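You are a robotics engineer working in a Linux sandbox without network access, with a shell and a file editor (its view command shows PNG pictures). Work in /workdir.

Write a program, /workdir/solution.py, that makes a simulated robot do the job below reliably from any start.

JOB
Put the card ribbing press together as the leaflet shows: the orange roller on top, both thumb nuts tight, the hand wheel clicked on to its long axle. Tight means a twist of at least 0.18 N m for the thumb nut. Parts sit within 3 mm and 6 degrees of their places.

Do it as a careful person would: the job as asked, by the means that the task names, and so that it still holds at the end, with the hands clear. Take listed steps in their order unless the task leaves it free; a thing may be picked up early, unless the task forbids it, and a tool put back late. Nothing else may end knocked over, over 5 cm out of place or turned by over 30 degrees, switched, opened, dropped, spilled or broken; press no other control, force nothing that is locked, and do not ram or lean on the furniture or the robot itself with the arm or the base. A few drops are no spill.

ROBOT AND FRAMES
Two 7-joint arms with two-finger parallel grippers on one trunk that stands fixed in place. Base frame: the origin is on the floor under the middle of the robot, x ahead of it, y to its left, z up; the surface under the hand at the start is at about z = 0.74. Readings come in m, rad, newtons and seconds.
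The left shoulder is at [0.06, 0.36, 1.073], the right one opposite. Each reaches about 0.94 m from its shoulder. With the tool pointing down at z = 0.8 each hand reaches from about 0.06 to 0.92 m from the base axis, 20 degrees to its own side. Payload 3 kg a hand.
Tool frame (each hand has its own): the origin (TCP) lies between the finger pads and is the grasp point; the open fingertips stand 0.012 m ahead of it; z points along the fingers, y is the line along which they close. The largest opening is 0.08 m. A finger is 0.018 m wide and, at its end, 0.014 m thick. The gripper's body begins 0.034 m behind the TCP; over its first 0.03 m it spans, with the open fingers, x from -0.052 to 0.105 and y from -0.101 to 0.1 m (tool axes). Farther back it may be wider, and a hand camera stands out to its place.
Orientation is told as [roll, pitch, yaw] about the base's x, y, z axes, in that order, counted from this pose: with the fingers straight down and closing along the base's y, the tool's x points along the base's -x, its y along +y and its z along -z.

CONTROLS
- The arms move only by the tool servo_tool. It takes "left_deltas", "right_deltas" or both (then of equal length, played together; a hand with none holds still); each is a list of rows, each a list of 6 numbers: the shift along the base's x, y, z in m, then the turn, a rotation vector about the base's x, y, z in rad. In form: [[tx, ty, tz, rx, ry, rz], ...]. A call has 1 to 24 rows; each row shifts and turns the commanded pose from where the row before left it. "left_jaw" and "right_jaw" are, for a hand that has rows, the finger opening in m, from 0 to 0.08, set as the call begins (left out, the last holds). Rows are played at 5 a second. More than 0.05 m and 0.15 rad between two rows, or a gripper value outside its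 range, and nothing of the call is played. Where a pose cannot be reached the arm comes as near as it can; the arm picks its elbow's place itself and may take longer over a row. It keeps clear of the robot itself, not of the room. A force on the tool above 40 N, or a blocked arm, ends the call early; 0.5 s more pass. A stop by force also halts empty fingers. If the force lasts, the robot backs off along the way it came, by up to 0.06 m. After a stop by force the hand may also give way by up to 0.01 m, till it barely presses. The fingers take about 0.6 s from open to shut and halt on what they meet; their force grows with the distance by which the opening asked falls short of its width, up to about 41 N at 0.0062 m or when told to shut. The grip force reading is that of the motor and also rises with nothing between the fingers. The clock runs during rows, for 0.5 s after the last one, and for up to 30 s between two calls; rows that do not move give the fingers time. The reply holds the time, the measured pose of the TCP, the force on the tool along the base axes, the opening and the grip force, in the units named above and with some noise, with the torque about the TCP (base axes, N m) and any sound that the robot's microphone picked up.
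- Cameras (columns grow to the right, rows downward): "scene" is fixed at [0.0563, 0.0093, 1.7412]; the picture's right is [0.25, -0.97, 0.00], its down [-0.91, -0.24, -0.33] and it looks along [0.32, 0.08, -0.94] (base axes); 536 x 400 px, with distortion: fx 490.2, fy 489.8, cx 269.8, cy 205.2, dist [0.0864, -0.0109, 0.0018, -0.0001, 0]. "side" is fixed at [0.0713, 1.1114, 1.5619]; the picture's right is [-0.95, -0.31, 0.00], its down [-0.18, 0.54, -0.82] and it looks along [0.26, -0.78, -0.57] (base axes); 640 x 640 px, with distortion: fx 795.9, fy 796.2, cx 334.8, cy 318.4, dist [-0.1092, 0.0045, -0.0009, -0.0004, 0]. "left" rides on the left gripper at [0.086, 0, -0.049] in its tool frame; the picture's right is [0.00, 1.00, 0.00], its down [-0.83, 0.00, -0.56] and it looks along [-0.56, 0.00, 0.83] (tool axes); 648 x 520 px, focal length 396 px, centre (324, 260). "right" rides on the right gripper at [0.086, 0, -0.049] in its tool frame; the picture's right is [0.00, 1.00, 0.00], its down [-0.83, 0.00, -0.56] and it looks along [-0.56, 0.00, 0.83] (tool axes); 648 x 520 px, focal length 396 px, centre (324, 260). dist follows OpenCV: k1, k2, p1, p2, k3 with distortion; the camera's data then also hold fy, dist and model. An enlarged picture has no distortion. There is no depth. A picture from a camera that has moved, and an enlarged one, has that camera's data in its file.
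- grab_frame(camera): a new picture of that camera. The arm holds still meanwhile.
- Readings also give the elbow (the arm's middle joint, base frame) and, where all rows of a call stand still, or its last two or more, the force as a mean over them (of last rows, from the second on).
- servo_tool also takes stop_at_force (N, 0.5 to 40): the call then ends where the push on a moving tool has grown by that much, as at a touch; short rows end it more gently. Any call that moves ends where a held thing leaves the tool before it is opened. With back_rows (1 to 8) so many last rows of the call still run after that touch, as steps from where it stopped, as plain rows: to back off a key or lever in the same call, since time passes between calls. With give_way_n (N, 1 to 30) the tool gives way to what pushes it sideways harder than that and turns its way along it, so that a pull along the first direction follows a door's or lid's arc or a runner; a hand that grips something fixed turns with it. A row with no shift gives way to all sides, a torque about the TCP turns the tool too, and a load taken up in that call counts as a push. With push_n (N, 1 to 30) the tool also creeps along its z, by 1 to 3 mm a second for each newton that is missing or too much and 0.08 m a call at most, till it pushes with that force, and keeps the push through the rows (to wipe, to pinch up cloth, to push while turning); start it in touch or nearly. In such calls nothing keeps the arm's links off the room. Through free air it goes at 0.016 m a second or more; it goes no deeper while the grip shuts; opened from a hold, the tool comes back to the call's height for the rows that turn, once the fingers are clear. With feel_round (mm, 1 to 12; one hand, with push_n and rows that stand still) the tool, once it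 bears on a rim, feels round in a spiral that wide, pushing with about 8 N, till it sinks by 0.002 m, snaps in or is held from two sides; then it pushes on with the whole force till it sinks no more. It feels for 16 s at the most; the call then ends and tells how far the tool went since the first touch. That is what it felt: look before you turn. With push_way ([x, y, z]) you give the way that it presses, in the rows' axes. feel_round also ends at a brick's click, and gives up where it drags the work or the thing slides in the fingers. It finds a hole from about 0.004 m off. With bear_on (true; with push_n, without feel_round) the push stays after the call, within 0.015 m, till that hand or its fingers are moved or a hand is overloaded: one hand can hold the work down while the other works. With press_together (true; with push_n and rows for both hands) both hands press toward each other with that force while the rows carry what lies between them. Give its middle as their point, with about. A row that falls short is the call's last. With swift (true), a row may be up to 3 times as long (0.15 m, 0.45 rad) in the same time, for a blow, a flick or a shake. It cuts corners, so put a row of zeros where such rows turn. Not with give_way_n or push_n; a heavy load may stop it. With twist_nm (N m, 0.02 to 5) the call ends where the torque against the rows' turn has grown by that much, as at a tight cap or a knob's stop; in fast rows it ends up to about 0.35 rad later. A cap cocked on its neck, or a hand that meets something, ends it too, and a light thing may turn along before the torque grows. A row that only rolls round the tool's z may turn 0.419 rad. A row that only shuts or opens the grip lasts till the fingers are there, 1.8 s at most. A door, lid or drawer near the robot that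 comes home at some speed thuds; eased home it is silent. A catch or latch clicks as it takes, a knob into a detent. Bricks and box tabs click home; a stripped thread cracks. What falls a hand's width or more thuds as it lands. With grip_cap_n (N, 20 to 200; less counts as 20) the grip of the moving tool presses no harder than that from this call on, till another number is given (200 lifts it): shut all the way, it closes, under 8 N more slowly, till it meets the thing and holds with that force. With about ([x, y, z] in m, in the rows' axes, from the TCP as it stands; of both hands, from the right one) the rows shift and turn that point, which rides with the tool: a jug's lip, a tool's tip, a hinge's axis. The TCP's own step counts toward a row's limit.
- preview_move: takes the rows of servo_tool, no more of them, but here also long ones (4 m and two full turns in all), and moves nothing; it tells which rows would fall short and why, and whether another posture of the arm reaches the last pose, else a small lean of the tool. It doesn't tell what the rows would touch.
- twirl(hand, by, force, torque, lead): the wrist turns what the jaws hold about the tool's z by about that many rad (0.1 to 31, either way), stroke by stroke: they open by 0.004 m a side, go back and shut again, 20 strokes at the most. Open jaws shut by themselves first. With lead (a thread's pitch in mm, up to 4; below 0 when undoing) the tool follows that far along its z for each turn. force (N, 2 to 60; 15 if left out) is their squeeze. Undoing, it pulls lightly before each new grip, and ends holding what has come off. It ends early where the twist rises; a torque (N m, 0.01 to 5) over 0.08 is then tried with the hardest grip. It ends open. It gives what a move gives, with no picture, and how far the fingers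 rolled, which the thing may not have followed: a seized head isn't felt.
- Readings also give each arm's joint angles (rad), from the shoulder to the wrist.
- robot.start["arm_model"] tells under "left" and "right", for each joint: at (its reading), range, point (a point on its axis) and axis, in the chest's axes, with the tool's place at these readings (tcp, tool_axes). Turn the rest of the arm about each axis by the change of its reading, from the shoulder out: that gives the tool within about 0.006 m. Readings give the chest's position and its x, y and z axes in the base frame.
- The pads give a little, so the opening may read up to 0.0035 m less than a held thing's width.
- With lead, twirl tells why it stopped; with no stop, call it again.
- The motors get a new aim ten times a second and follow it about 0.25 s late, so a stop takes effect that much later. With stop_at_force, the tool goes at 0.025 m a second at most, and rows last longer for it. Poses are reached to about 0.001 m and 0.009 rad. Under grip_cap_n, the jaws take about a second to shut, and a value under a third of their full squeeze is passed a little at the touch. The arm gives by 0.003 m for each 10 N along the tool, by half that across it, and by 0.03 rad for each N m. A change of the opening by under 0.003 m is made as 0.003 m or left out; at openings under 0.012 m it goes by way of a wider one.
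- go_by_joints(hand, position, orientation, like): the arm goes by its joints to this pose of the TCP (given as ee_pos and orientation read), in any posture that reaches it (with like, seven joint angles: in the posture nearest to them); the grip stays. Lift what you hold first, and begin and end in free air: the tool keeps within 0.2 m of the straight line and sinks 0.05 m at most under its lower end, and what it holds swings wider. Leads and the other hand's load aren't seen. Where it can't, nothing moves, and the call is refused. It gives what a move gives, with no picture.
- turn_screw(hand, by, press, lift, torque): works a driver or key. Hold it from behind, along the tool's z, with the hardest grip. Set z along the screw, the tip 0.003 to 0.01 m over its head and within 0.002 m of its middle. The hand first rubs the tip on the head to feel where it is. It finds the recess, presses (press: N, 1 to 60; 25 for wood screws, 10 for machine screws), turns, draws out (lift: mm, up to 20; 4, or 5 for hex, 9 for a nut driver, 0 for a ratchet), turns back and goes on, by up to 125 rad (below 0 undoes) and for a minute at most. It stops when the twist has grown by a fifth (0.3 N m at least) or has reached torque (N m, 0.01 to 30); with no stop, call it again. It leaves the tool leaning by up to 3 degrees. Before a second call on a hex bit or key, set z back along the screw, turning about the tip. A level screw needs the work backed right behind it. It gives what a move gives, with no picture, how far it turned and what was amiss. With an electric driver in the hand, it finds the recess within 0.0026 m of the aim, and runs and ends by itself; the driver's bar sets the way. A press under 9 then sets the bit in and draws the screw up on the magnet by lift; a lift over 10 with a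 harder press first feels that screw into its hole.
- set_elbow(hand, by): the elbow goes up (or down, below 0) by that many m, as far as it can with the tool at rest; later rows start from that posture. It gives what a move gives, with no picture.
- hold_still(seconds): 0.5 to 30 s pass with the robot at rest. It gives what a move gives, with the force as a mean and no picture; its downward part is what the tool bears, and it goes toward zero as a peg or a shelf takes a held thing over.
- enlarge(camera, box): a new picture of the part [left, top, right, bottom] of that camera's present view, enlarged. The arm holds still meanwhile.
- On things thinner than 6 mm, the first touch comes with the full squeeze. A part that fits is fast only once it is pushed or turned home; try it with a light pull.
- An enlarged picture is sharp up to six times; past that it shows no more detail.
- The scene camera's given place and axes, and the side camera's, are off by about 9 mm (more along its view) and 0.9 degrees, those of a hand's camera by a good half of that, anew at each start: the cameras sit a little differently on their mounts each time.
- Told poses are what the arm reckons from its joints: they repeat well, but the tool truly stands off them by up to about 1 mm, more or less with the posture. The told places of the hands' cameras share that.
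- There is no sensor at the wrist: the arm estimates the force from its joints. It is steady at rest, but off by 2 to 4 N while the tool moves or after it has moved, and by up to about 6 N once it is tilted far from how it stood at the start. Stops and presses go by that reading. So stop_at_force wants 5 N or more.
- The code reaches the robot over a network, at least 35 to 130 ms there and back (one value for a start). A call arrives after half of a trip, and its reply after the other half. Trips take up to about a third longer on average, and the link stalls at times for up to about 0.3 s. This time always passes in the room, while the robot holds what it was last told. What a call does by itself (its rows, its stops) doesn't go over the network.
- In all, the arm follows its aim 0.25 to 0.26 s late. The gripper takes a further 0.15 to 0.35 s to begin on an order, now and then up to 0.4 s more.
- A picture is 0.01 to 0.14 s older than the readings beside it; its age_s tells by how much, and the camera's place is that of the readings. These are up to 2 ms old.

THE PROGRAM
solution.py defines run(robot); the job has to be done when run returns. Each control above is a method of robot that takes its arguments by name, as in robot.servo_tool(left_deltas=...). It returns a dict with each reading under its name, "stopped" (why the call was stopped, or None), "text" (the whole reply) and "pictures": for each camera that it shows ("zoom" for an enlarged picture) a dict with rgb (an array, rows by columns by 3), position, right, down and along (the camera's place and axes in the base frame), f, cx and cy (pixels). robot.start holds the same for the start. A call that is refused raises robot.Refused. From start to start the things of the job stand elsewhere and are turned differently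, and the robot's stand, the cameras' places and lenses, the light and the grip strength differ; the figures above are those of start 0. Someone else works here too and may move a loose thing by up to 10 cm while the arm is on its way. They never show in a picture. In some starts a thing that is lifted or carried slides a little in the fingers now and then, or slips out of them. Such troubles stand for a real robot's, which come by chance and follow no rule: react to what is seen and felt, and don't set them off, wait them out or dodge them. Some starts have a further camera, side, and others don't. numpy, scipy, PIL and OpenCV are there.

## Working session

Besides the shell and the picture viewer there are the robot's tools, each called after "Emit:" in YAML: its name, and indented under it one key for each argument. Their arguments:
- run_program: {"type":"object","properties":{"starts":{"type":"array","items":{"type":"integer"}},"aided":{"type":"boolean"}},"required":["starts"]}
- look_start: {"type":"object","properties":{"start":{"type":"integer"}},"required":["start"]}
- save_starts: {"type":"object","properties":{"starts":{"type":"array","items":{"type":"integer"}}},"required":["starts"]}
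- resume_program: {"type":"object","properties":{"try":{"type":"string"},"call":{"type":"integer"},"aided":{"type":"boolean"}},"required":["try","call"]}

Start 0 reads:
time: 0.0
left_ee_pos: [0.516, 0.2752, 1.0266]
left_orientation: [0.0, 0.0, 0.002]
left_wrist_force: [0.0, 0.0, 0.0]
left_ft_torque: [0.0, 0.0, 0.0]
left_opening: 0.0801
left_grasp_force: 0.1
left_joint angles: [0.087, -0.195, 0.094, 2.412, 0.023, 0.925, 0.168]
left_elbow: [0.0781, 0.351, 1.399]
right_ee_pos: [0.583, -0.1773, 1.0085]
right_orientation: [0.0, 0.0, 0.0]
right_wrist_force: [0.0, 0.0, 0.0]
right_ft_torque: [0.0, 0.0, 0.0]
right_opening: 0.0801
right_grasp_force: 0.1
right_joint angles: [0.26, 0.087, 0.079, 2.128, -0.009, 0.927, 0.342]
right_elbow: [0.1642, -0.3259, 1.3809]
chest position: [-0.0001, 0.0002, 1.073]
chest axes: [[1.0, 0.0, 0.0], [0.0, 1.0, 0.0], [0.0, 0.0, 1.0]]
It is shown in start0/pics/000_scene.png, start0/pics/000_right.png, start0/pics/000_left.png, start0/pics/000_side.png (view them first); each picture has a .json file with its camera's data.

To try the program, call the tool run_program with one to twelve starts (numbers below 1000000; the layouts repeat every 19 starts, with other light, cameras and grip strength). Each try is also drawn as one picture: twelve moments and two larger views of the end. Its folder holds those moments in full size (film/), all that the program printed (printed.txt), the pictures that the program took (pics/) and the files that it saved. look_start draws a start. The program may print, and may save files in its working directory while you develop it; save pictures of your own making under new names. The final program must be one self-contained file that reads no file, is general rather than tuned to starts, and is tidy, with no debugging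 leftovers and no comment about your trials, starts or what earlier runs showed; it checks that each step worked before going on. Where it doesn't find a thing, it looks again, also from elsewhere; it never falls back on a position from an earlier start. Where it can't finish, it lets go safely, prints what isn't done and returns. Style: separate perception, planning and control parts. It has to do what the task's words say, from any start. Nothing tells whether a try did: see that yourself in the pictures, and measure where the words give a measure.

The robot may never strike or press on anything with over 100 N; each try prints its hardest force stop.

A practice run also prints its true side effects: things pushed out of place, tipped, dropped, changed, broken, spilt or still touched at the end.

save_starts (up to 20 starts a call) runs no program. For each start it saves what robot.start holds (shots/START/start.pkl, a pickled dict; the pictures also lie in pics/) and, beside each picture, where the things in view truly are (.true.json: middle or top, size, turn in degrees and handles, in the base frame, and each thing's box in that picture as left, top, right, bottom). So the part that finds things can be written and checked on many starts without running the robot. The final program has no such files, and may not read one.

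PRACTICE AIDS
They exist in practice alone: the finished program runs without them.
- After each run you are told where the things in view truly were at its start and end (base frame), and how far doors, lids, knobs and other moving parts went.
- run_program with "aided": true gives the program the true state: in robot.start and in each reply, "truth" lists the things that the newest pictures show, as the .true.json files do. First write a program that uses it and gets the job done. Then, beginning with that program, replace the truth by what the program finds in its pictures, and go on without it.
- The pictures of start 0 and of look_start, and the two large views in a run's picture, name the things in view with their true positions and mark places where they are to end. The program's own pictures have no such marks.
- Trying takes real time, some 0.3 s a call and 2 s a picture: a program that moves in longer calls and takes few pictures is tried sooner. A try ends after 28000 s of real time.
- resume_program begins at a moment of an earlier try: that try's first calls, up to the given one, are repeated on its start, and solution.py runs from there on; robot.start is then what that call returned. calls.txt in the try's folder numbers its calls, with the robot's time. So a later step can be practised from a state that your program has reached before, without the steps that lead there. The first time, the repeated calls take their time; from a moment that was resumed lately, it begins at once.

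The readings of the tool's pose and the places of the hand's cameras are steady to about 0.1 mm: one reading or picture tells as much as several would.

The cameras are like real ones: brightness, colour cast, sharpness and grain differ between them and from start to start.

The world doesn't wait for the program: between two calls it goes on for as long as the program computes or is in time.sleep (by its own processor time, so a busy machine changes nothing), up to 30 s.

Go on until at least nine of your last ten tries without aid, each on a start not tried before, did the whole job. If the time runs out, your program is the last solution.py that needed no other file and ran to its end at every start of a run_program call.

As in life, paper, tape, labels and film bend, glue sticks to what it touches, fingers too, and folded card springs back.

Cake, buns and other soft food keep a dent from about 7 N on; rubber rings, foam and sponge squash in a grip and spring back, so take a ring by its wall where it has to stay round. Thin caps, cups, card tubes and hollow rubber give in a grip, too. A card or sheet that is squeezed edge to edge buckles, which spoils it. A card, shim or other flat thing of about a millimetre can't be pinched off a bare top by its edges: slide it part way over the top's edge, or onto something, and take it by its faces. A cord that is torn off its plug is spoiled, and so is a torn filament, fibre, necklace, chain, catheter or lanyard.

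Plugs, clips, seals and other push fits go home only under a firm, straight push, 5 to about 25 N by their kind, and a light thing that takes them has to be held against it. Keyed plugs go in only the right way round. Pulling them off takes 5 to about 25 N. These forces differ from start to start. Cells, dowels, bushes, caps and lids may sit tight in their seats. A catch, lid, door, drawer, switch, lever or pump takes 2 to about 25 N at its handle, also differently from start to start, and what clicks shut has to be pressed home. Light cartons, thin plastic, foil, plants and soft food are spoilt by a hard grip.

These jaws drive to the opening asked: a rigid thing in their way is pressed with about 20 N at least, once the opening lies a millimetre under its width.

```bash
cd /workdir; ls -laR . | head -50; for f in start0/pics/*.json; do echo $f; cat $f; echo; done; nproc; free -g; python3 -c "import cv2, numpy, scipy; print(cv2.__version__, numpy.__version__, scipy.__version__)"
```

```text
.:
total 16
drwxr-xr-x  4 agent agent 4096 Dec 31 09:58 .
drwxr-xr-x 22 root  root  4096 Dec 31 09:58 ..
drwxr-xr-x  2 agent agent 4096 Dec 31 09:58 pics
drwxr-xr-x  3 agent agent 4096 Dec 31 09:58 start0

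./pics:
total 8
drwxr-xr-x 2 agent agent 4096 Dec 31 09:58 .
drwxr-xr-x 4 agent agent 4096 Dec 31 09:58 ..

./start0:
total 12
drwxr-xr-x 3 agent agent 4096 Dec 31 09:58 .
drwxr-xr-x 4 agent agent 4096 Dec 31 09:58 ..
drwxr-xr-x 2 agent agent 4096 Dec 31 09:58 pics

./start0/pics:
total 1784
drwxr-xr-x 2 agent agent   4096 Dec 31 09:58 .
drwxr-xr-x 3 agent agent   4096 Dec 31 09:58 ..
-rw-r--r-- 1 agent agent    195 Jan  1  1970 000_left.json
-rw-r--r-- 1 agent agent 490648 Jan  1  1970 000_left.png
-rw-r--r-- 1 agent agent    195 Jan  1  1970 000_right.json
-rw-r--r-- 1 agent agent 416755 Jan  1  1970 000_right.png
-rw-r--r-- 1 agent agent    276 Jan  1  1970 000_scene.json
-rw-r--r-- 1 agent agent 316493 Jan  1  1970 000_scene.png
-rw-r--r-- 1 agent agent    278 Jan  1  1970 000_side.json
-rw-r--r-- 1 agent agent 570344 Jan  1  1970 000_side.png
start0/pics/000_left.json
{"position": [0.4311, 0.2744, 1.0749], "right": [-0.0016, 1.0, 0.0002], "down": [0.8271, 0.0013, 0.5621], "along": [0.5621, 0.0011, -0.8271], "f": 396.2, "cx": 324.0, "cy": 260.0, "age_s": 0.097}
start0/pics/000_right.json
{"position": [0.4984, -0.1768, 1.057], "right": [0.0001, 1.0, 0.0007], "down": [0.8274, -0.0005, 0.5617], "along": [0.5617, 0.0005, -0.8274], "f": 396.2, "cx": 324.0, "cy": 260.0, "age_s": 0.083}
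start0/pics/000_scene.json
{"position": [0.0563, 0.0093, 1.7412], "right": [0.2548, -0.967, 0.0], "down": [-0.9124, -0.2404, -0.3312], "along": [0.3203, 0.0844, -0.9436], "f": 490.2, "cx": 269.8, "cy": 205.2, "fy": 489.8, "dist": [0.0864, -0.0109, 0.0018, -0.0001, 0], "model": "radial", "age_s": 0.077}
start0/pics/000_side.json
{"position": [0.0713, 1.1114, 1.5619], "right": [-0.9496, -0.3134, 0.0], "down": [-0.1792, 0.5431, -0.8203], "along": [0.2571, -0.779, -0.5719], "f": 795.9, "cx": 334.8, "cy": 318.4, "fy": 796.2, "dist": [-0.1092, 0.0045, -0.0009, -0.0004, 0], "model": "radial", "age_s": 0.092}
2
               total        used        free      shared  buff/cache   available
Mem:               3           0           3           0           0           3
Swap:              0           0           0
4.12.0 2.3.5 1.16.1
```

View /workdir/start0/pics/000_scene.png

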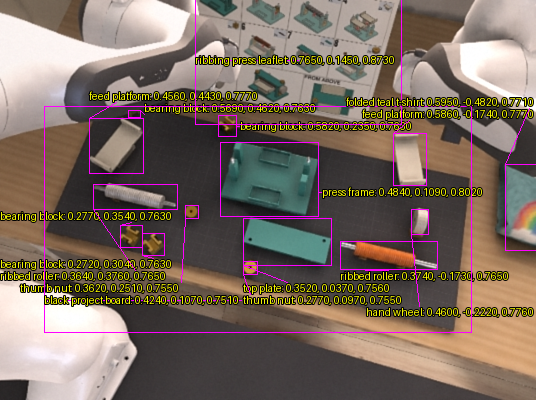

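View /workdir/start0/pics/000_right.png

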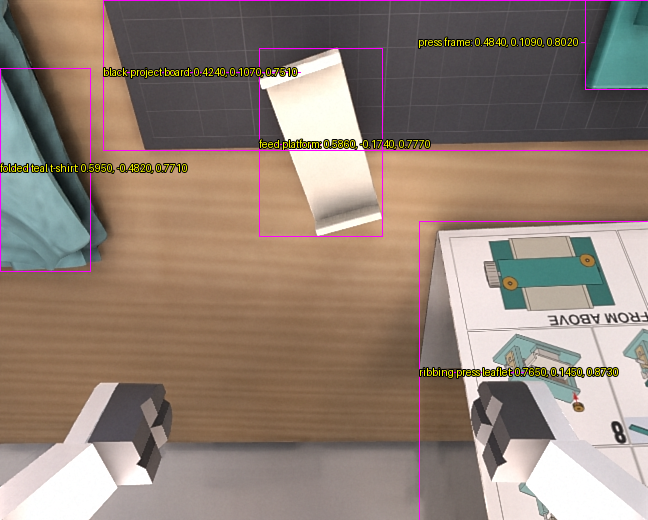

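View /workdir/start0/pics/000_left.png

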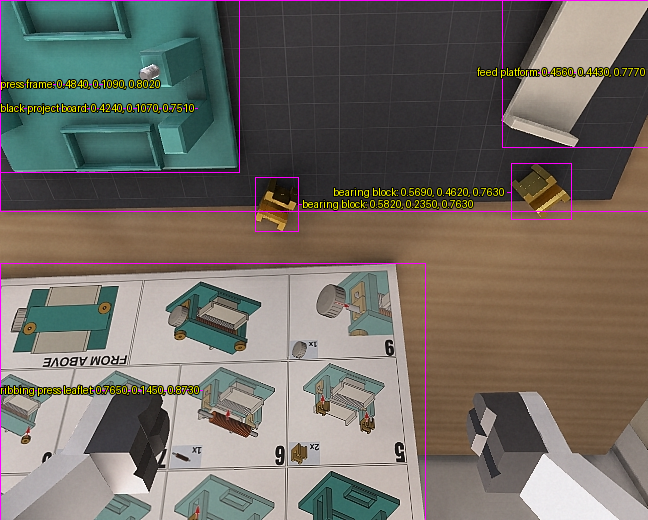

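View /workdir/start0/pics/000_side.png

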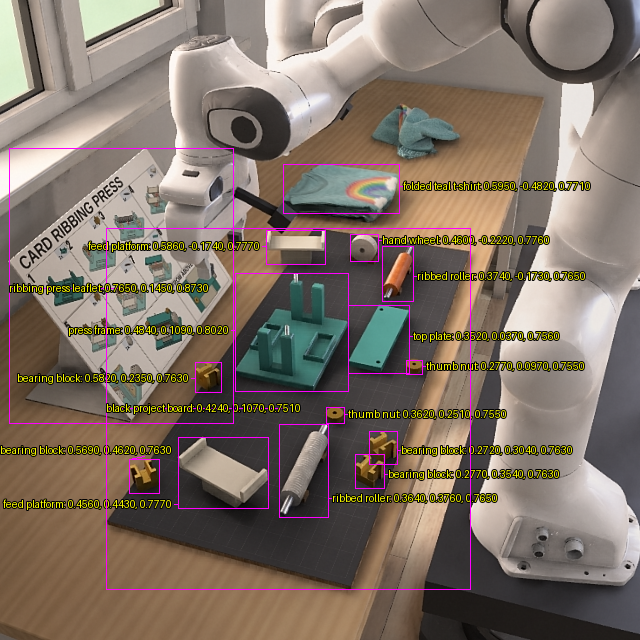

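Emit:
save_starts:
  starts: [0,1,2,3,4,5,6,7,8,9,10,11,12,13,14,15,16,17,18]

```text
shots/0: start.pkl, pics/000_scene.true.json, pics/000_right.true.json, pics/000_left.true.json, pics/000_side.true.json
shots/1: start.pkl, pics/000_scene.true.json, pics/000_right.true.json, pics/000_left.true.json, pics/000_side.true.json
shots/2: start.pkl, pics/000_scene.true.json, pics/000_right.true.json, pics/000_left.true.json, pics/000_side.true.json
shots/3: start.pkl, pics/000_scene.true.json, pics/000_right.true.json, pics/000_left.true.json, pics/000_side.true.json
shots/4: start.pkl, pics/000_scene.true.json, pics/000_right.true.json, pics/000_left.true.json, pics/000_side.true.json
shots/5: start.pkl, pics/000_scene.true.json, pics/000_right.true.json, pics/000_left.true.json, pics/000_side.true.json
shots/6: start.pkl, pics/000_scene.true.json, pics/000_right.true.json, pics/000_left.true.json, pics/000_side.true.json
shots/7: start.pkl, pics/000_scene.true.json, pics/000_right.true.json, pics/000_left.true.json, pics/000_side.true.json
shots/8: start.pkl, pics/000_scene.true.json, pics/000_right.true.json, pics/000_left.true.json, pics/000_side.true.json
shots/9: start.pkl, pics/000_scene.true.json, pics/000_right.true.json, pics/000_left.true.json, pics/000_side.true.json
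shots/10: start.pkl, pics/000_scene.true.json, pics/000_right.true.json, pics/000_left.true.json, pics/000_side.true.json
shots/11: start.pkl, pics/000_scene.true.json, pics/000_right.true.json, pics/000_left.true.json, pics/000_side.true.json
shots/12: start.pkl, pics/000_scene.true.json, pics/000_right.true.json, pics/000_left.true.json, pics/000_side.true.json
shots/13: start.pkl, pics/000_scene.true.json, pics/000_right.true.json, pics/000_left.true.json, pics/000_side.true.json
shots/14: start.pkl, pics/000_scene.true.json, pics/000_right.true.json, pics/000_left.true.json, pics/000_side.true.json
shots/15: start.pkl, pics/000_scene.true.json, pics/000_right.true.json, pics/000_left.true.json, pics/000_side.true.json
shots/16: start.pkl, pics/000_scene.true.json, pics/000_right.true.json, pics/000_left.true.json, pics/000_side.true.json
shots/17: start.pkl, pics/000_scene.true.json, pics/000_right.true.json, pics/000_left.true.json, pics/000_side.true.json
shots/18: start.pkl, pics/000_scene.true.json, pics/000_right.true.json, pics/000_left.true.json, pics/000_side.true.json
```

```bash
cd /workdir; ls shots/0 shots/0/pics; cat shots/0/pics/000_scene.true.json; echo; python3 -c "
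import pickle
d=pickle.load(open('shots/0/start.pkl','rb'))
for k,v in d.items():
    if k=='pictures':
        for c,p in v.items(): print(c,{a:(b if a!='rgb' else b.shape) for a,b in p.items()})
    else: print(k,':',v)
"; pip list 2>/dev/null; which gcc g++ cc
```

```text
shots/0:
pics
start.pkl

shots/0/pics:
000_left.json
000_left.png
000_left.true.json
000_right.json
000_right.png
000_right.true.json
000_scene.json
000_scene.png
000_scene.true.json
000_side.json
000_side.png
000_side.true.json
{"time_s": 0.0, "things": [{"name": "press frame", "centre": [0.484, 0.109, 0.802], "size": [0.19, 0.136, 0.107], "yaw": -89.0, "tilt": 0, "foot_top_z": [0.748, 0.855], "box": [220, 142, 318, 216]}, {"name": "bearing block", "centre": [0.569, 0.462, 0.763], "size": [0.026, 0.03, 0.03], "yaw": 138.0, "tilt": 0, "foot_top_z": [0.748, 0.778], "box": [128, 110, 140, 117]}, {"name": "bearing block", "centre": [0.277, 0.354, 0.763], "size": [0.026, 0.03, 0.03], "yaw": 74.0, "tilt": 0, "foot_top_z": [0.748, 0.778], "box": [120, 225, 142, 247]}, {"name": "bearing block", "centre": [0.582, 0.235, 0.763], "size": [0.026, 0.03, 0.03], "yaw": -116.0, "tilt": 0, "foot_top_z": [0.748, 0.778], "box": [218, 115, 236, 136]}, {"name": "bearing block", "centre": [0.272, 0.304, 0.763], "size": [0.026, 0.03, 0.03], "yaw": 57.0, "tilt": 0, "foot_top_z": [0.748, 0.778], "box": [142, 233, 164, 255]}, {"name": "ribbed roller", "centre": [0.364, 0.376, 0.765], "size": [0.029, 0.029, 0.18], "yaw": 0.0, "tilt": 90, "foot_top_z": [0.75, 0.779], "box": [93, 184, 177, 209]}, {"name": "ribbed roller", "centre": [0.374, -0.173, 0.765], "size": [0.029, 0.029, 0.198], "yaw": 6.0, "tilt": 90, "foot_top_z": [0.75, 0.779], "box": [340, 241, 437, 269]}, {"name": "feed platform", "centre": [0.456, 0.443, 0.777], "size":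 [0.114, 0.05, 0.058], "yaw": -16.0, "tilt": 0, "foot_top_z": [0.748, 0.806], "box": [89, 118, 143, 173]}, {"name": "feed platform", "centre": [0.586, -0.174, 0.777], "size": [0.114, 0.05, 0.058], "yaw": 17.0, "tilt": 0, "foot_top_z": [0.748, 0.806], "box": [393, 133, 426, 185]}, {"name": "top plate", "centre": [0.352, 0.037, 0.756], "size": [0.176, 0.056, 0.016], "yaw": 89.0, "tilt": 0, "foot_top_z": [0.748, 0.764], "box": [243, 218, 331, 265]}, {"name": "thumb nut", "centre": [0.362, 0.251, 0.755], "size": [0.026, 0.026, 0.014], "yaw": 39.0, "tilt": 0, "foot_top_z": [0.748, 0.762], "box": [185, 205, 198, 218]}, {"name": "thumb nut", "centre": [0.277, 0.097, 0.755], "size": [0.026, 0.026, 0.014], "yaw": -109.0, "tilt": 0, "foot_top_z": [0.748, 0.762], "box": [243, 261, 257, 274]}, {"name": "hand wheel", "centre": [0.46, -0.222, 0.776], "size": [0.052, 0.052, 0.022], "yaw": -92.0, "tilt": 90, "foot_top_z": [0.75, 0.802], "box": [411, 209, 428, 234]}, {"name": "black project board", "centre": [0.424, 0.107, 0.751], "size": [0.86, 0.34, 0.022], "yaw": -89.0, "tilt": 0, "foot_top_z": [0.74, 0.762], "box": [44, 106, 471, 332]}, {"name": "ribbing press leaflet", "centre": [0.765, 0.145, 0.873], "size": [0.42, 0.193, 0.265], "yaw": -87.0, "tilt": 0, "foot_top_z": [0.74, 1.005], "box": [195, -2, 401, 124]}, {"name": "folded teal t-shirt", "centre": [0.595, -0.482, 0.771], "size": [0.215, 0.244, 0.021], "yaw": -89.0, "tilt": 0, "foot_top_z": [0.759, 0.783], "box": [505, 164, 554, 250]}]}
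stopped : None
text : time: 0.0
left_ee_pos: [0.516, 0.2752, 1.0266]
left_orientation: [0.0, 0.0, 0.002]
left_wrist_force: [0.0, 0.0, 0.0]
left_ft_torque: [0.0, 0.0, 0.0]
left_opening: 0.0801
left_grasp_force: 0.1
left_joint angles: [0.087, -0.195, 0.094, 2.412, 0.023, 0.925, 0.168]
left_elbow: [0.0781, 0.351, 1.399]
right_ee_pos: [0.583, -0.1773, 1.0085]
right_orientation: [0.0, 0.0, 0.0]
right_wrist_force: [0.0, 0.0, 0.0]
right_ft_torque: [0.0, 0.0, 0.0]
right_opening: 0.0801
right_grasp_force: 0.1
right_joint angles: [0.26, 0.087, 0.079, 2.128, -0.009, 0.927, 0.342]
right_elbow: [0.1642, -0.3259, 1.3809]
chest position: [-0.0001, 0.0002, 1.073]
chest axes: [[1.0, 0.0, 0.0], [0.0, 1.0, 0.0], [0.0, 0.0, 1.0]]
time : 0.0
left_ee_pos : [0.516, 0.2752, 1.0266]
left_orientation : [0.0, 0.0, 0.002]
left_wrist_force : [0.0, 0.0, 0.0]
left_ft_torque : [0.0, 0.0, 0.0]
left_opening : 0.0801
left_grasp_force : 0.1
left_joint angles : [0.087, -0.195, 0.094, 2.412, 0.023, 0.925, 0.168]
left_elbow : [0.0781, 0.351, 1.399]
right_ee_pos : [0.583, -0.1773, 1.0085]
right_orientation : [0.0, 0.0, 0.0]
right_wrist_force : [0.0, 0.0, 0.0]
right_ft_torque : [0.0, 0.0, 0.0]
right_opening : 0.0801
right_grasp_force : 0.1
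right_joint angles : [0.26, 0.087, 0.079, 2.128, -0.009, 0.927, 0.342]
right_elbow : [0.1642, -0.3259, 1.3809]
chest position : [-0.0001, 0.0002, 1.073]
chest axes : [[1.0, 0.0, 0.0], [0.0, 1.0, 0.0], [0.0, 0.0, 1.0]]
scene {'position': array([0.0563, 0.0093, 1.7412]), 'right': array([ 0.2548, -0.967 ,  0.    ]), 'down': array([-0.9124, -0.2404, -0.3312]), 'along': array([ 0.3203,  0.0844, -0.9436]), 'f': 490.2, 'cx': 269.8, 'cy': 205.2, 'fy': 489.8, 'dist': array([ 0.0864, -0.0109,  0.0018, -0.0001,  0.    ]), 'model': 'radial', 'age_s': 0.077, 'rgb': (400, 536, 3)}
right {'position': array([ 0.4984, -0.1768,  1.057 ]), 'right': array([1.e-04, 1.e+00, 7.e-04]), 'down': array([ 8.274e-01, -5.000e-04,  5.617e-01]), 'along': array([ 5.617e-01,  5.000e-04, -8.274e-01]), 'f': 396.2, 'cx': 324.0, 'cy': 260.0, 'age_s': 0.083, 'rgb': (520, 648, 3)}
left {'position': array([0.4311, 0.2744, 1.0749]), 'right': array([-1.6e-03,  1.0e+00,  2.0e-04]), 'down': array([0.8271, 0.0013, 0.5621]), 'along': array([ 0.5621,  0.0011, -0.8271]), 'f': 396.2, 'cx': 324.0, 'cy': 260.0, 'age_s': 0.097, 'rgb': (520, 648, 3)}
side {'position': array([0.0713, 1.1114, 1.5619]), 'right': array([-0.9496, -0.3134,  0.    ]), 'down': array([-0.1792,  0.5431, -0.8203]), 'along': array([ 0.2571, -0.779 , -0.5719]), 'f': 795.9, 'cx': 334.8, 'cy': 318.4, 'fy': 796.2, 'dist': array([-0.1092,  0.0045, -0.0009, -0.0004,  0.    ]), 'model': 'radial', 'age_s': 0.092, 'rgb': (640, 640, 3)}
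arm_model : {'left': {'at': [0.08744, -0.196, 0.09425, 2.41222, 0.02339, 0.92433, 0.16738], 'range': [[-2.86234, 2.86234], [-1.72788, 1.72788], [-2.86234, 2.86234], [0.10472, 3.03687], [-2.86234, 2.86234], [-0.57596, 3.12414], [-3.64774, 2.07694]], 'point': [[0.06, 0.36, 0.0], [0.06, 0.36, 0.0], [-0.0013, 0.3654, 0.31], [0.0783, 0.3506, 0.3259], [0.4293, 0.2899, 0.1606], [0.4293, 0.2899, 0.1606], [0.5161, 0.2753, 0.0536]], 'axis': [[0.0, 0.0, -1.0], [0.0873, 0.9962, 0.0], [0.194, -0.017, -0.9809], [0.1788, 0.9837, 0.0183], [-0.7874, 0.1319, 0.6022], [0.165, 0.9863, -0.0004], [-0.0001, 0.0004, 1.0]], 'slides': [False, False, False, False, False, False, False], 'tcp': [0.5161, 0.2753, -0.0464], 'tool_axes': [[-1.0, -0.0016, -0.0001], [-0.0016, 1.0, -0.0004], [0.0001, -0.0004, -1.0]]}, 'right': {'at': [0.25953, 0.08796, 0.07802, 2.12808, -0.00855, 0.92625, 0.34226], 'range': [[-2.86234, 2.86234], [-1.72788, 1.72788], [-2.86234, 2.86234], [0.10472, 3.03687], [-2.86234, 2.86234], [-0.57596, 3.12414], [-3.64774, 2.07694]], 'point': [[0.06, -0.36, 0.0], [0.06, -0.36, 0.0], [0.0868, -0.3529, 0.3148], [0.1644, -0.3256, 0.3075], [0.5004, -0.2066, 0.1426], [0.5004, -0.2066, 0.1426], [0.5832, -0.1771, 0.0355]], 'axis': [[0.0, 0.0, 1.0], [-0.2566, 0.9665, 0.0], [0.0849, 0.0226, 0.9961], [-0.3309, 0.9436, 0.0069], [0.7527, 0.2683, -0.6013], [-0.3358, 0.9419, 0.0], [-0.0004, -0.0001, -1.0]], 'slides': [False, False, False, False, False, False, False], 'tcp': [0.5832, -0.1771, -0.0645], 'tool_axes': [[-1.0, -0.0002, 0.0004], [-0.0002, 1.0, -0.0001], [-0.0004, -0.0001, -1.0]]}}which: no gcc in (/usr/local/sbin:/usr/local/bin:/usr/sbin:/usr/bin:/sbin:/bin)
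which: no g++ in (/usr/local/sbin:/usr/local/bin:/usr/sbin:/usr/bin:/sbin:/bin)
which: no cc in (/usr/local/sbin:/usr/local/bin:/usr/sbin:/usr/bin:/sbin:/bin)
```

```bash
cd /workdir; mkdir -p dev view; python3 - <<'E'
import pickle,json,numpy as np,cv2,glob
ims=[]
for s in range(19):
    d=pickle.load(open(f'shots/{s}/start.pkl','rb'))
    im=d['pictures']['scene']['rgb'][:,:,::-1].copy()
    print(s,im.shape,list(d['pictures']),d['left_ee_pos'],d['right_ee_pos'],d['chest position'],d['pictures']['scene']['position'],d['pictures']['scene']['f'],d['pictures']['left']['f'])
    im=cv2.resize(im,(536,400))
    cv2.putText(im,str(s),(5,25),0,1,(0,255,255),2)
    ims.append(im)
ims.append(ims[0]*0)
cv2.imwrite('view/scenesA.png',np.vstack([np.hstack(ims[i:i+3]) for i in (0,3,6)]))
cv2.imwrite('view/scenesB.png',np.vstack([np.hstack(ims[i:i+3]) for i in (9,12,15)]))
for s in range(19):
    T={}
    for f in glob.glob(f'shots/{s}/pics/*.true.json'):
        for t in json.load(open(f))['things']:
            T[(t['name'],tuple(t['centre']))]=t
    print('---',s)
    if s<3:
      for k in sorted(T): t=T[k]; print(t['name'],t['centre'],t['size'],t['yaw'],t['tilt'],t['foot_top_z'])
    else:
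      for k in sorted(T):
        t=T[k]
        if t['name'] in('press frame','black project board'): print(t['name'],t['centre'],t['size'],t['yaw'],t['tilt'],t['foot_top_z'])
E
```

```text
0 (400, 536, 3) ['scene', 'right', 'left', 'side'] [0.516, 0.2752, 1.0266] [0.583, -0.1773, 1.0085] [-0.0001, 0.0002, 1.073] [0.0563 0.0093 1.7412] 490.2 396.2
1 (400, 536, 3) ['scene', 'right', 'left', 'side'] [0.5539, 0.2066, 1.1031] [0.5936, -0.3598, 1.0513] [-0.0, 0.0, 1.0729] [0.2961 0.0459 1.8815] 358.1 396.2
2 (400, 536, 3) ['scene', 'right', 'left', 'side'] [0.5277, 0.4505, 1.0734] [0.5953, -0.1256, 1.1042] [0.0001, -0.0, 1.0729] [0.1105 0.0777 1.7645] 441.4 396.2
3 (400, 536, 3) ['scene', 'right', 'left', 'side'] [0.5419, 0.2097, 1.0661] [0.5612, -0.3352, 1.0912] [0.0001, 0.0, 1.073] [ 0.876  -0.0744  1.8071] 494.7 396.2
4 (400, 536, 3) ['scene', 'right', 'left', 'side'] [0.6589, 0.1947, 1.1002] [0.5664, -0.3134, 1.0704] [0.0, -0.0001, 1.0732] [ 0.1382 -0.0666  1.8073] 539.3 396.2
5 (400, 536, 3) ['scene', 'right', 'left', 'side'] [0.5273, 0.1861, 1.0858] [0.6349, -0.2015, 1.0049] [0.0, -0.0001, 1.073] [ 0.2173 -0.0251  1.803 ] 457.3 396.2
6 (400, 536, 3) ['scene', 'right', 'left', 'side'] [0.5165, 0.2322, 1.0572] [0.4951, -0.2723, 1.1] [0.0, -0.0001, 1.0729] [0.2603 0.2457 1.8224] 489.4 396.2
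7 (400, 536, 3) ['scene', 'right', 'left', 'side'] [0.4794, 0.0689, 1.0029] [0.5329, -0.3898, 1.0524] [0.0002, 0.0001, 1.073] [0.1983 0.2626 2.1083] 539.3 396.2
8 (400, 536, 3) ['scene', 'right', 'left', 'side'] [0.6802, 0.1223, 1.0719] [0.4445, -0.4476, 1.0693] [0.0001, 0.0, 1.0731] [ 0.2764 -0.1756  1.7632] 442.6 396.2
9 (400, 536, 3) ['scene', 'right', 'left', 'side'] [0.4716, 0.2815, 1.0241] [0.5563, -0.1858, 1.042] [0.0001, 0.0001, 1.073] [0.0767 0.1596 2.1075] 539.3 396.2
10 (400, 536, 3) ['scene', 'right', 'left', 'side'] [0.6142, 0.247, 1.0875] [0.5374, -0.1717, 1.046] [-0.0001, -0.0, 1.0731] [0.0965 0.0179 1.7503] 430.7 396.2
11 (400, 536, 3) ['scene', 'right', 'left', 'side'] [0.5612, 0.2622, 1.0723] [0.5006, -0.166, 1.0973] [-0.0001, 0.0001, 1.0728] [ 0.0641 -0.0722  1.8135] 524.4 396.2
12 (400, 536, 3) ['scene', 'right', 'left', 'side'] [0.638, 0.0375, 1.0091] [0.4832, -0.3163, 1.0858] [0.0002, -0.0001, 1.0731] [0.6116 0.4315 2.1557] 539.3 396.2
13 (400, 536, 3) ['scene', 'right', 'left', 'side'] [0.5042, 0.1728, 1.0998] [0.512, -0.2101, 1.03] [-0.0001, 0.0001, 1.073] [0.7705 0.1191 1.807 ] 413.6 396.2
14 (400, 536, 3) ['scene', 'right', 'left', 'side'] [0.4093, 0.0322, 1.0892] [0.4378, -0.2969, 1.0727] [0.0001, -0.0, 1.0729] [0.7205 0.0367 1.7963] 453.7 396.2
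15 (400, 536, 3) ['scene', 'right', 'left', 'side'] [0.4677, 0.2167, 1.0025] [0.499, -0.241, 1.0949] [-0.0001, 0.0, 1.0731] [0.5126 0.2213 2.1629] 468.6 396.2
16 (400, 536, 3) ['scene', 'right', 'left', 'side'] [0.6481, 0.259, 1.0497] [0.6071, -0.2435, 1.0814] [0.0, -0.0001, 1.0731] [0.3651 0.2868 1.8333] 391.2 396.2
17 (400, 536, 3) ['scene', 'right', 'left', 'side'] [0.5688, 0.2052, 1.0563] [0.5545, -0.2641, 1.0729] [-0.0001, -0.0001, 1.0732] [0.6925 0.1742 1.7943] 440.4 396.2
18 (400, 536, 3) ['scene', 'right', 'left', 'side'] [0.5141, 0.2734, 1.0064] [0.5339, -0.1782, 1.0695] [-0.0, -0.0001, 1.0729] [ 0.5097 -0.4014  2.1313] 539.3 396.2
--- 0
bearing block [0.272, 0.304, 0.763] [0.026, 0.03, 0.03] 57.0 0 [0.748, 0.778]
bearing block [0.277, 0.354, 0.763] [0.026, 0.03, 0.03] 74.0 0 [0.748, 0.778]
bearing block [0.569, 0.462, 0.763] [0.026, 0.03, 0.03] 138.0 0 [0.748, 0.778]
bearing block [0.582, 0.235, 0.763] [0.026, 0.03, 0.03] -116.0 0 [0.748, 0.778]
black project board [0.424, 0.107, 0.751] [0.86, 0.34, 0.022] -89.0 0 [0.74, 0.762]
feed platform [0.456, 0.443, 0.777] [0.114, 0.05, 0.058] -16.0 0 [0.748, 0.806]
feed platform [0.586, -0.174, 0.777] [0.114, 0.05, 0.058] 17.0 0 [0.748, 0.806]
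folded teal t-shirt [0.595, -0.482, 0.771] [0.215, 0.244, 0.021] -89.0 0 [0.759, 0.783]
hand wheel [0.46, -0.222, 0.776] [0.052, 0.052, 0.022] -92.0 90 [0.75, 0.802]
press frame [0.484, 0.109, 0.802] [0.19, 0.136, 0.107] -89.0 0 [0.748, 0.855]
ribbed roller [0.364, 0.376, 0.765] [0.029, 0.029, 0.18] 0.0 90 [0.75, 0.779]
ribbed roller [0.374, -0.173, 0.765] [0.029, 0.029, 0.198] 6.0 90 [0.75, 0.779]
ribbing press leaflet [0.765, 0.145, 0.873] [0.42, 0.193, 0.265] -87.0 0 [0.74, 1.005]
thumb nut [0.277, 0.097, 0.755] [0.026, 0.026, 0.014] -109.0 0 [0.748, 0.762]
thumb nut [0.362, 0.251, 0.755] [0.026, 0.026, 0.014] 39.0 0 [0.748, 0.762]
top plate [0.352, 0.037, 0.756] [0.176, 0.056, 0.016] 89.0 0 [0.748, 0.764]
--- 1
bearing block [0.397, 0.242, 0.763] [0.026, 0.03, 0.03] -76.0 0 [0.748, 0.778]
bearing block [0.424, 0.124, 0.763] [0.026, 0.03, 0.03] -29.0 0 [0.748, 0.778]
bearing block [0.551, -0.144, 0.763] [0.026, 0.03, 0.03] -126.0 0 [0.748, 0.778]
bearing block [0.559, 0.107, 0.763] [0.026, 0.03, 0.03] -138.0 0 [0.748, 0.778]
black project board [0.516, -0.004, 0.751] [0.86, 0.34, 0.022] -91.0 0 [0.74, 0.762]
feed platform [0.625, 0.382, 0.777] [0.114, 0.05, 0.058] -27.0 0 [0.748, 0.806]
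feed platform [0.671, -0.383, 0.777] [0.114, 0.05, 0.058] 35.0 0 [0.748, 0.806]
folded teal t-shirt [0.696, -0.582, 0.771] [0.215, 0.244, 0.021] -89.0 0 [0.759, 0.783]
folded teal t-shirt [0.699, -0.578, 0.75] [0.215, 0.244, 0.021] -91.0 0 [0.738, 0.762]
hand wheel [0.541, -0.335, 0.776] [0.052, 0.052, 0.022] -91.0 90 [0.75, 0.802]
press frame [0.6, -0.016, 0.802] [0.19, 0.136, 0.107] -6.0 0 [0.748, 0.855]
ribbed roller [0.457, -0.282, 0.765] [0.029, 0.029, 0.198] 5.0 90 [0.75, 0.779]
ribbed roller [0.465, 0.267, 0.765] [0.029, 0.029, 0.18] -1.0 90 [0.75, 0.779]
thumb nut [0.409, -0.133, 0.755] [0.026, 0.026, 0.014] 95.0 0 [0.748, 0.762]
thumb nut [0.592, -0.216, 0.755] [0.026, 0.026, 0.014] -44.0 0 [0.748, 0.762]
top plate [0.426, -0.003, 0.756] [0.176, 0.056, 0.016] -91.0 0 [0.748, 0.764]
--- 2
bearing block [0.353, 0.446, 0.763] [0.026, 0.03, 0.03] -30.0 0 [0.748, 0.778]
bearing block [0.458, 0.523, 0.763] [0.026, 0.03, 0.03] -171.0 0 [0.748, 0.778]
bearing block [0.5, 0.345, 0.763] [0.026, 0.03, 0.03] -106.0 0 [0.748, 0.778]
bearing block [0.608, 0.388, 0.763] [0.026, 0.03, 0.03] -112.0 0 [0.748, 0.778]
black project board [0.481, 0.114, 0.751] [0.86, 0.34, 0.022] -89.0 0 [0.74, 0.762]
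feed platform [0.551, -0.059, 0.777] [0.114, 0.05, 0.058] 140.0 0 [0.748, 0.806]
feed platform [0.6, 0.493, 0.777] [0.114, 0.05, 0.058] -18.0 0 [0.748, 0.806]
hand wheel [0.514, -0.216, 0.776] [0.052, 0.052, 0.022] -93.0 90 [0.75, 0.802]
press frame [0.541, 0.114, 0.802] [0.19, 0.136, 0.107] -89.0 0 [0.748, 0.855]
ribbed roller [0.424, 0.383, 0.765] [0.029, 0.029, 0.18] -3.0 90 [0.75, 0.779]
ribbed roller [0.429, -0.166, 0.765] [0.029, 0.029, 0.198] 4.0 90 [0.75, 0.779]
ribbing press leaflet [0.793, 0.158, 0.873] [0.42, 0.193, 0.265] -85.0 0 [0.74, 1.005]
thumb nut [0.363, -0.066, 0.755] [0.026, 0.026, 0.014] -21.0 0 [0.748, 0.762]
thumb nut [0.642, 0.332, 0.755] [0.026, 0.026, 0.014] 96.0 0 [0.748, 0.762]
top plate [0.33, 0.273, 0.756] [0.176, 0.056, 0.016] 73.0 0 [0.748, 0.764]
--- 3
black project board [0.575, 0.0, 0.751] [0.86, 0.34, 0.022] -90.0 0 [0.74, 0.762]
press frame [0.636, 0.051, 0.802] [0.19, 0.136, 0.107] 73.0 0 [0.748, 0.855]
--- 4
black project board [0.568, 0.007, 0.751] [0.86, 0.34, 0.022] -89.0 0 [0.74, 0.762]
press frame [0.598, -0.055, 0.802] [0.19, 0.136, 0.107] 87.0 0 [0.748, 0.855]
--- 5
black project board [0.475, 0.1, 0.751] [0.86, 0.34, 0.022] -90.0 0 [0.74, 0.762]
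press frame [0.556, 0.056, 0.802] [0.19, 0.136, 0.107] -2.0 0 [0.748, 0.855]
--- 6
black project board [0.564, 0.104, 0.751] [0.86, 0.34, 0.022] -91.0 0 [0.74, 0.762]
press frame [0.642, 0.052, 0.802] [0.19, 0.136, 0.107] -110.0 0 [0.748, 0.855]
--- 7
black project board [0.629, 0.012, 0.751] [0.86, 0.34, 0.022] -90.0 0 [0.74, 0.762]
press frame [0.73, -0.084, 0.802] [0.19, 0.136, 0.107] -97.0 0 [0.748, 0.855]
--- 8
black project board [0.625, -0.05, 0.751] [0.86, 0.34, 0.022] -90.0 0 [0.74, 0.762]
press frame [0.702, -0.114, 0.802] [0.19, 0.136, 0.107] -101.0 0 [0.748, 0.855]
--- 9
black project board [0.477, 0.156, 0.751] [0.86, 0.34, 0.022] -89.0 0 [0.74, 0.762]
press frame [0.537, 0.156, 0.802] [0.19, 0.136, 0.107] -89.0 0 [0.748, 0.855]
--- 10
black project board [0.425, 0.1, 0.751] [0.86, 0.34, 0.022] -90.0 0 [0.74, 0.762]
press frame [0.507, 0.114, 0.802] [0.19, 0.136, 0.107] 74.0 0 [0.748, 0.855]
--- 11
black project board [0.425, 0.1, 0.751] [0.86, 0.34, 0.022] -90.0 0 [0.74, 0.762]
press frame [0.496, 0.057, 0.802] [0.19, 0.136, 0.107] -170.0 0 [0.748, 0.855]
--- 12
black project board [0.526, -0.031, 0.751] [0.86, 0.34, 0.022] -90.0 0 [0.74, 0.762]
press frame [0.595, -0.219, 0.802] [0.19, 0.136, 0.107] -89.0 0 [0.748, 0.855]
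--- 13
black project board [0.575, 0.05, 0.751] [0.86, 0.34, 0.022] -90.0 0 [0.74, 0.762]
press frame [0.623, -0.023, 0.802] [0.19, 0.136, 0.107] 8.0 0 [0.748, 0.855]
--- 14
black project board [0.475, 0.0, 0.751] [0.86, 0.34, 0.022] -90.0 0 [0.74, 0.762]
press frame [0.518, 0.029, 0.802] [0.19, 0.136, 0.107] 12.0 0 [0.748, 0.855]
--- 15
black project board [0.519, 0.002, 0.751] [0.86, 0.34, 0.022] -90.0 0 [0.74, 0.762]
press frame [0.579, 0.002, 0.802] [0.19, 0.136, 0.107] -90.0 0 [0.748, 0.855]
--- 16
black project board [0.525, 0.1, 0.751] [0.86, 0.34, 0.022] -90.0 0 [0.74, 0.762]
press frame [0.593, 0.072, 0.802] [0.19, 0.136, 0.107] 8.0 0 [0.748, 0.855]
--- 17
black project board [0.475, 0.05, 0.751] [0.86, 0.34, 0.022] -90.0 0 [0.74, 0.762]
press frame [0.547, 0.057, 0.802] [0.19, 0.136, 0.107] -70.0 0 [0.748, 0.855]
--- 18
black project board [0.466, 0.063, 0.751] [0.86, 0.34, 0.022] -89.0 0 [0.74, 0.762]
press frame [0.526, 0.064, 0.802] [0.19, 0.136, 0.107] -89.0 0 [0.748, 0.855]
```

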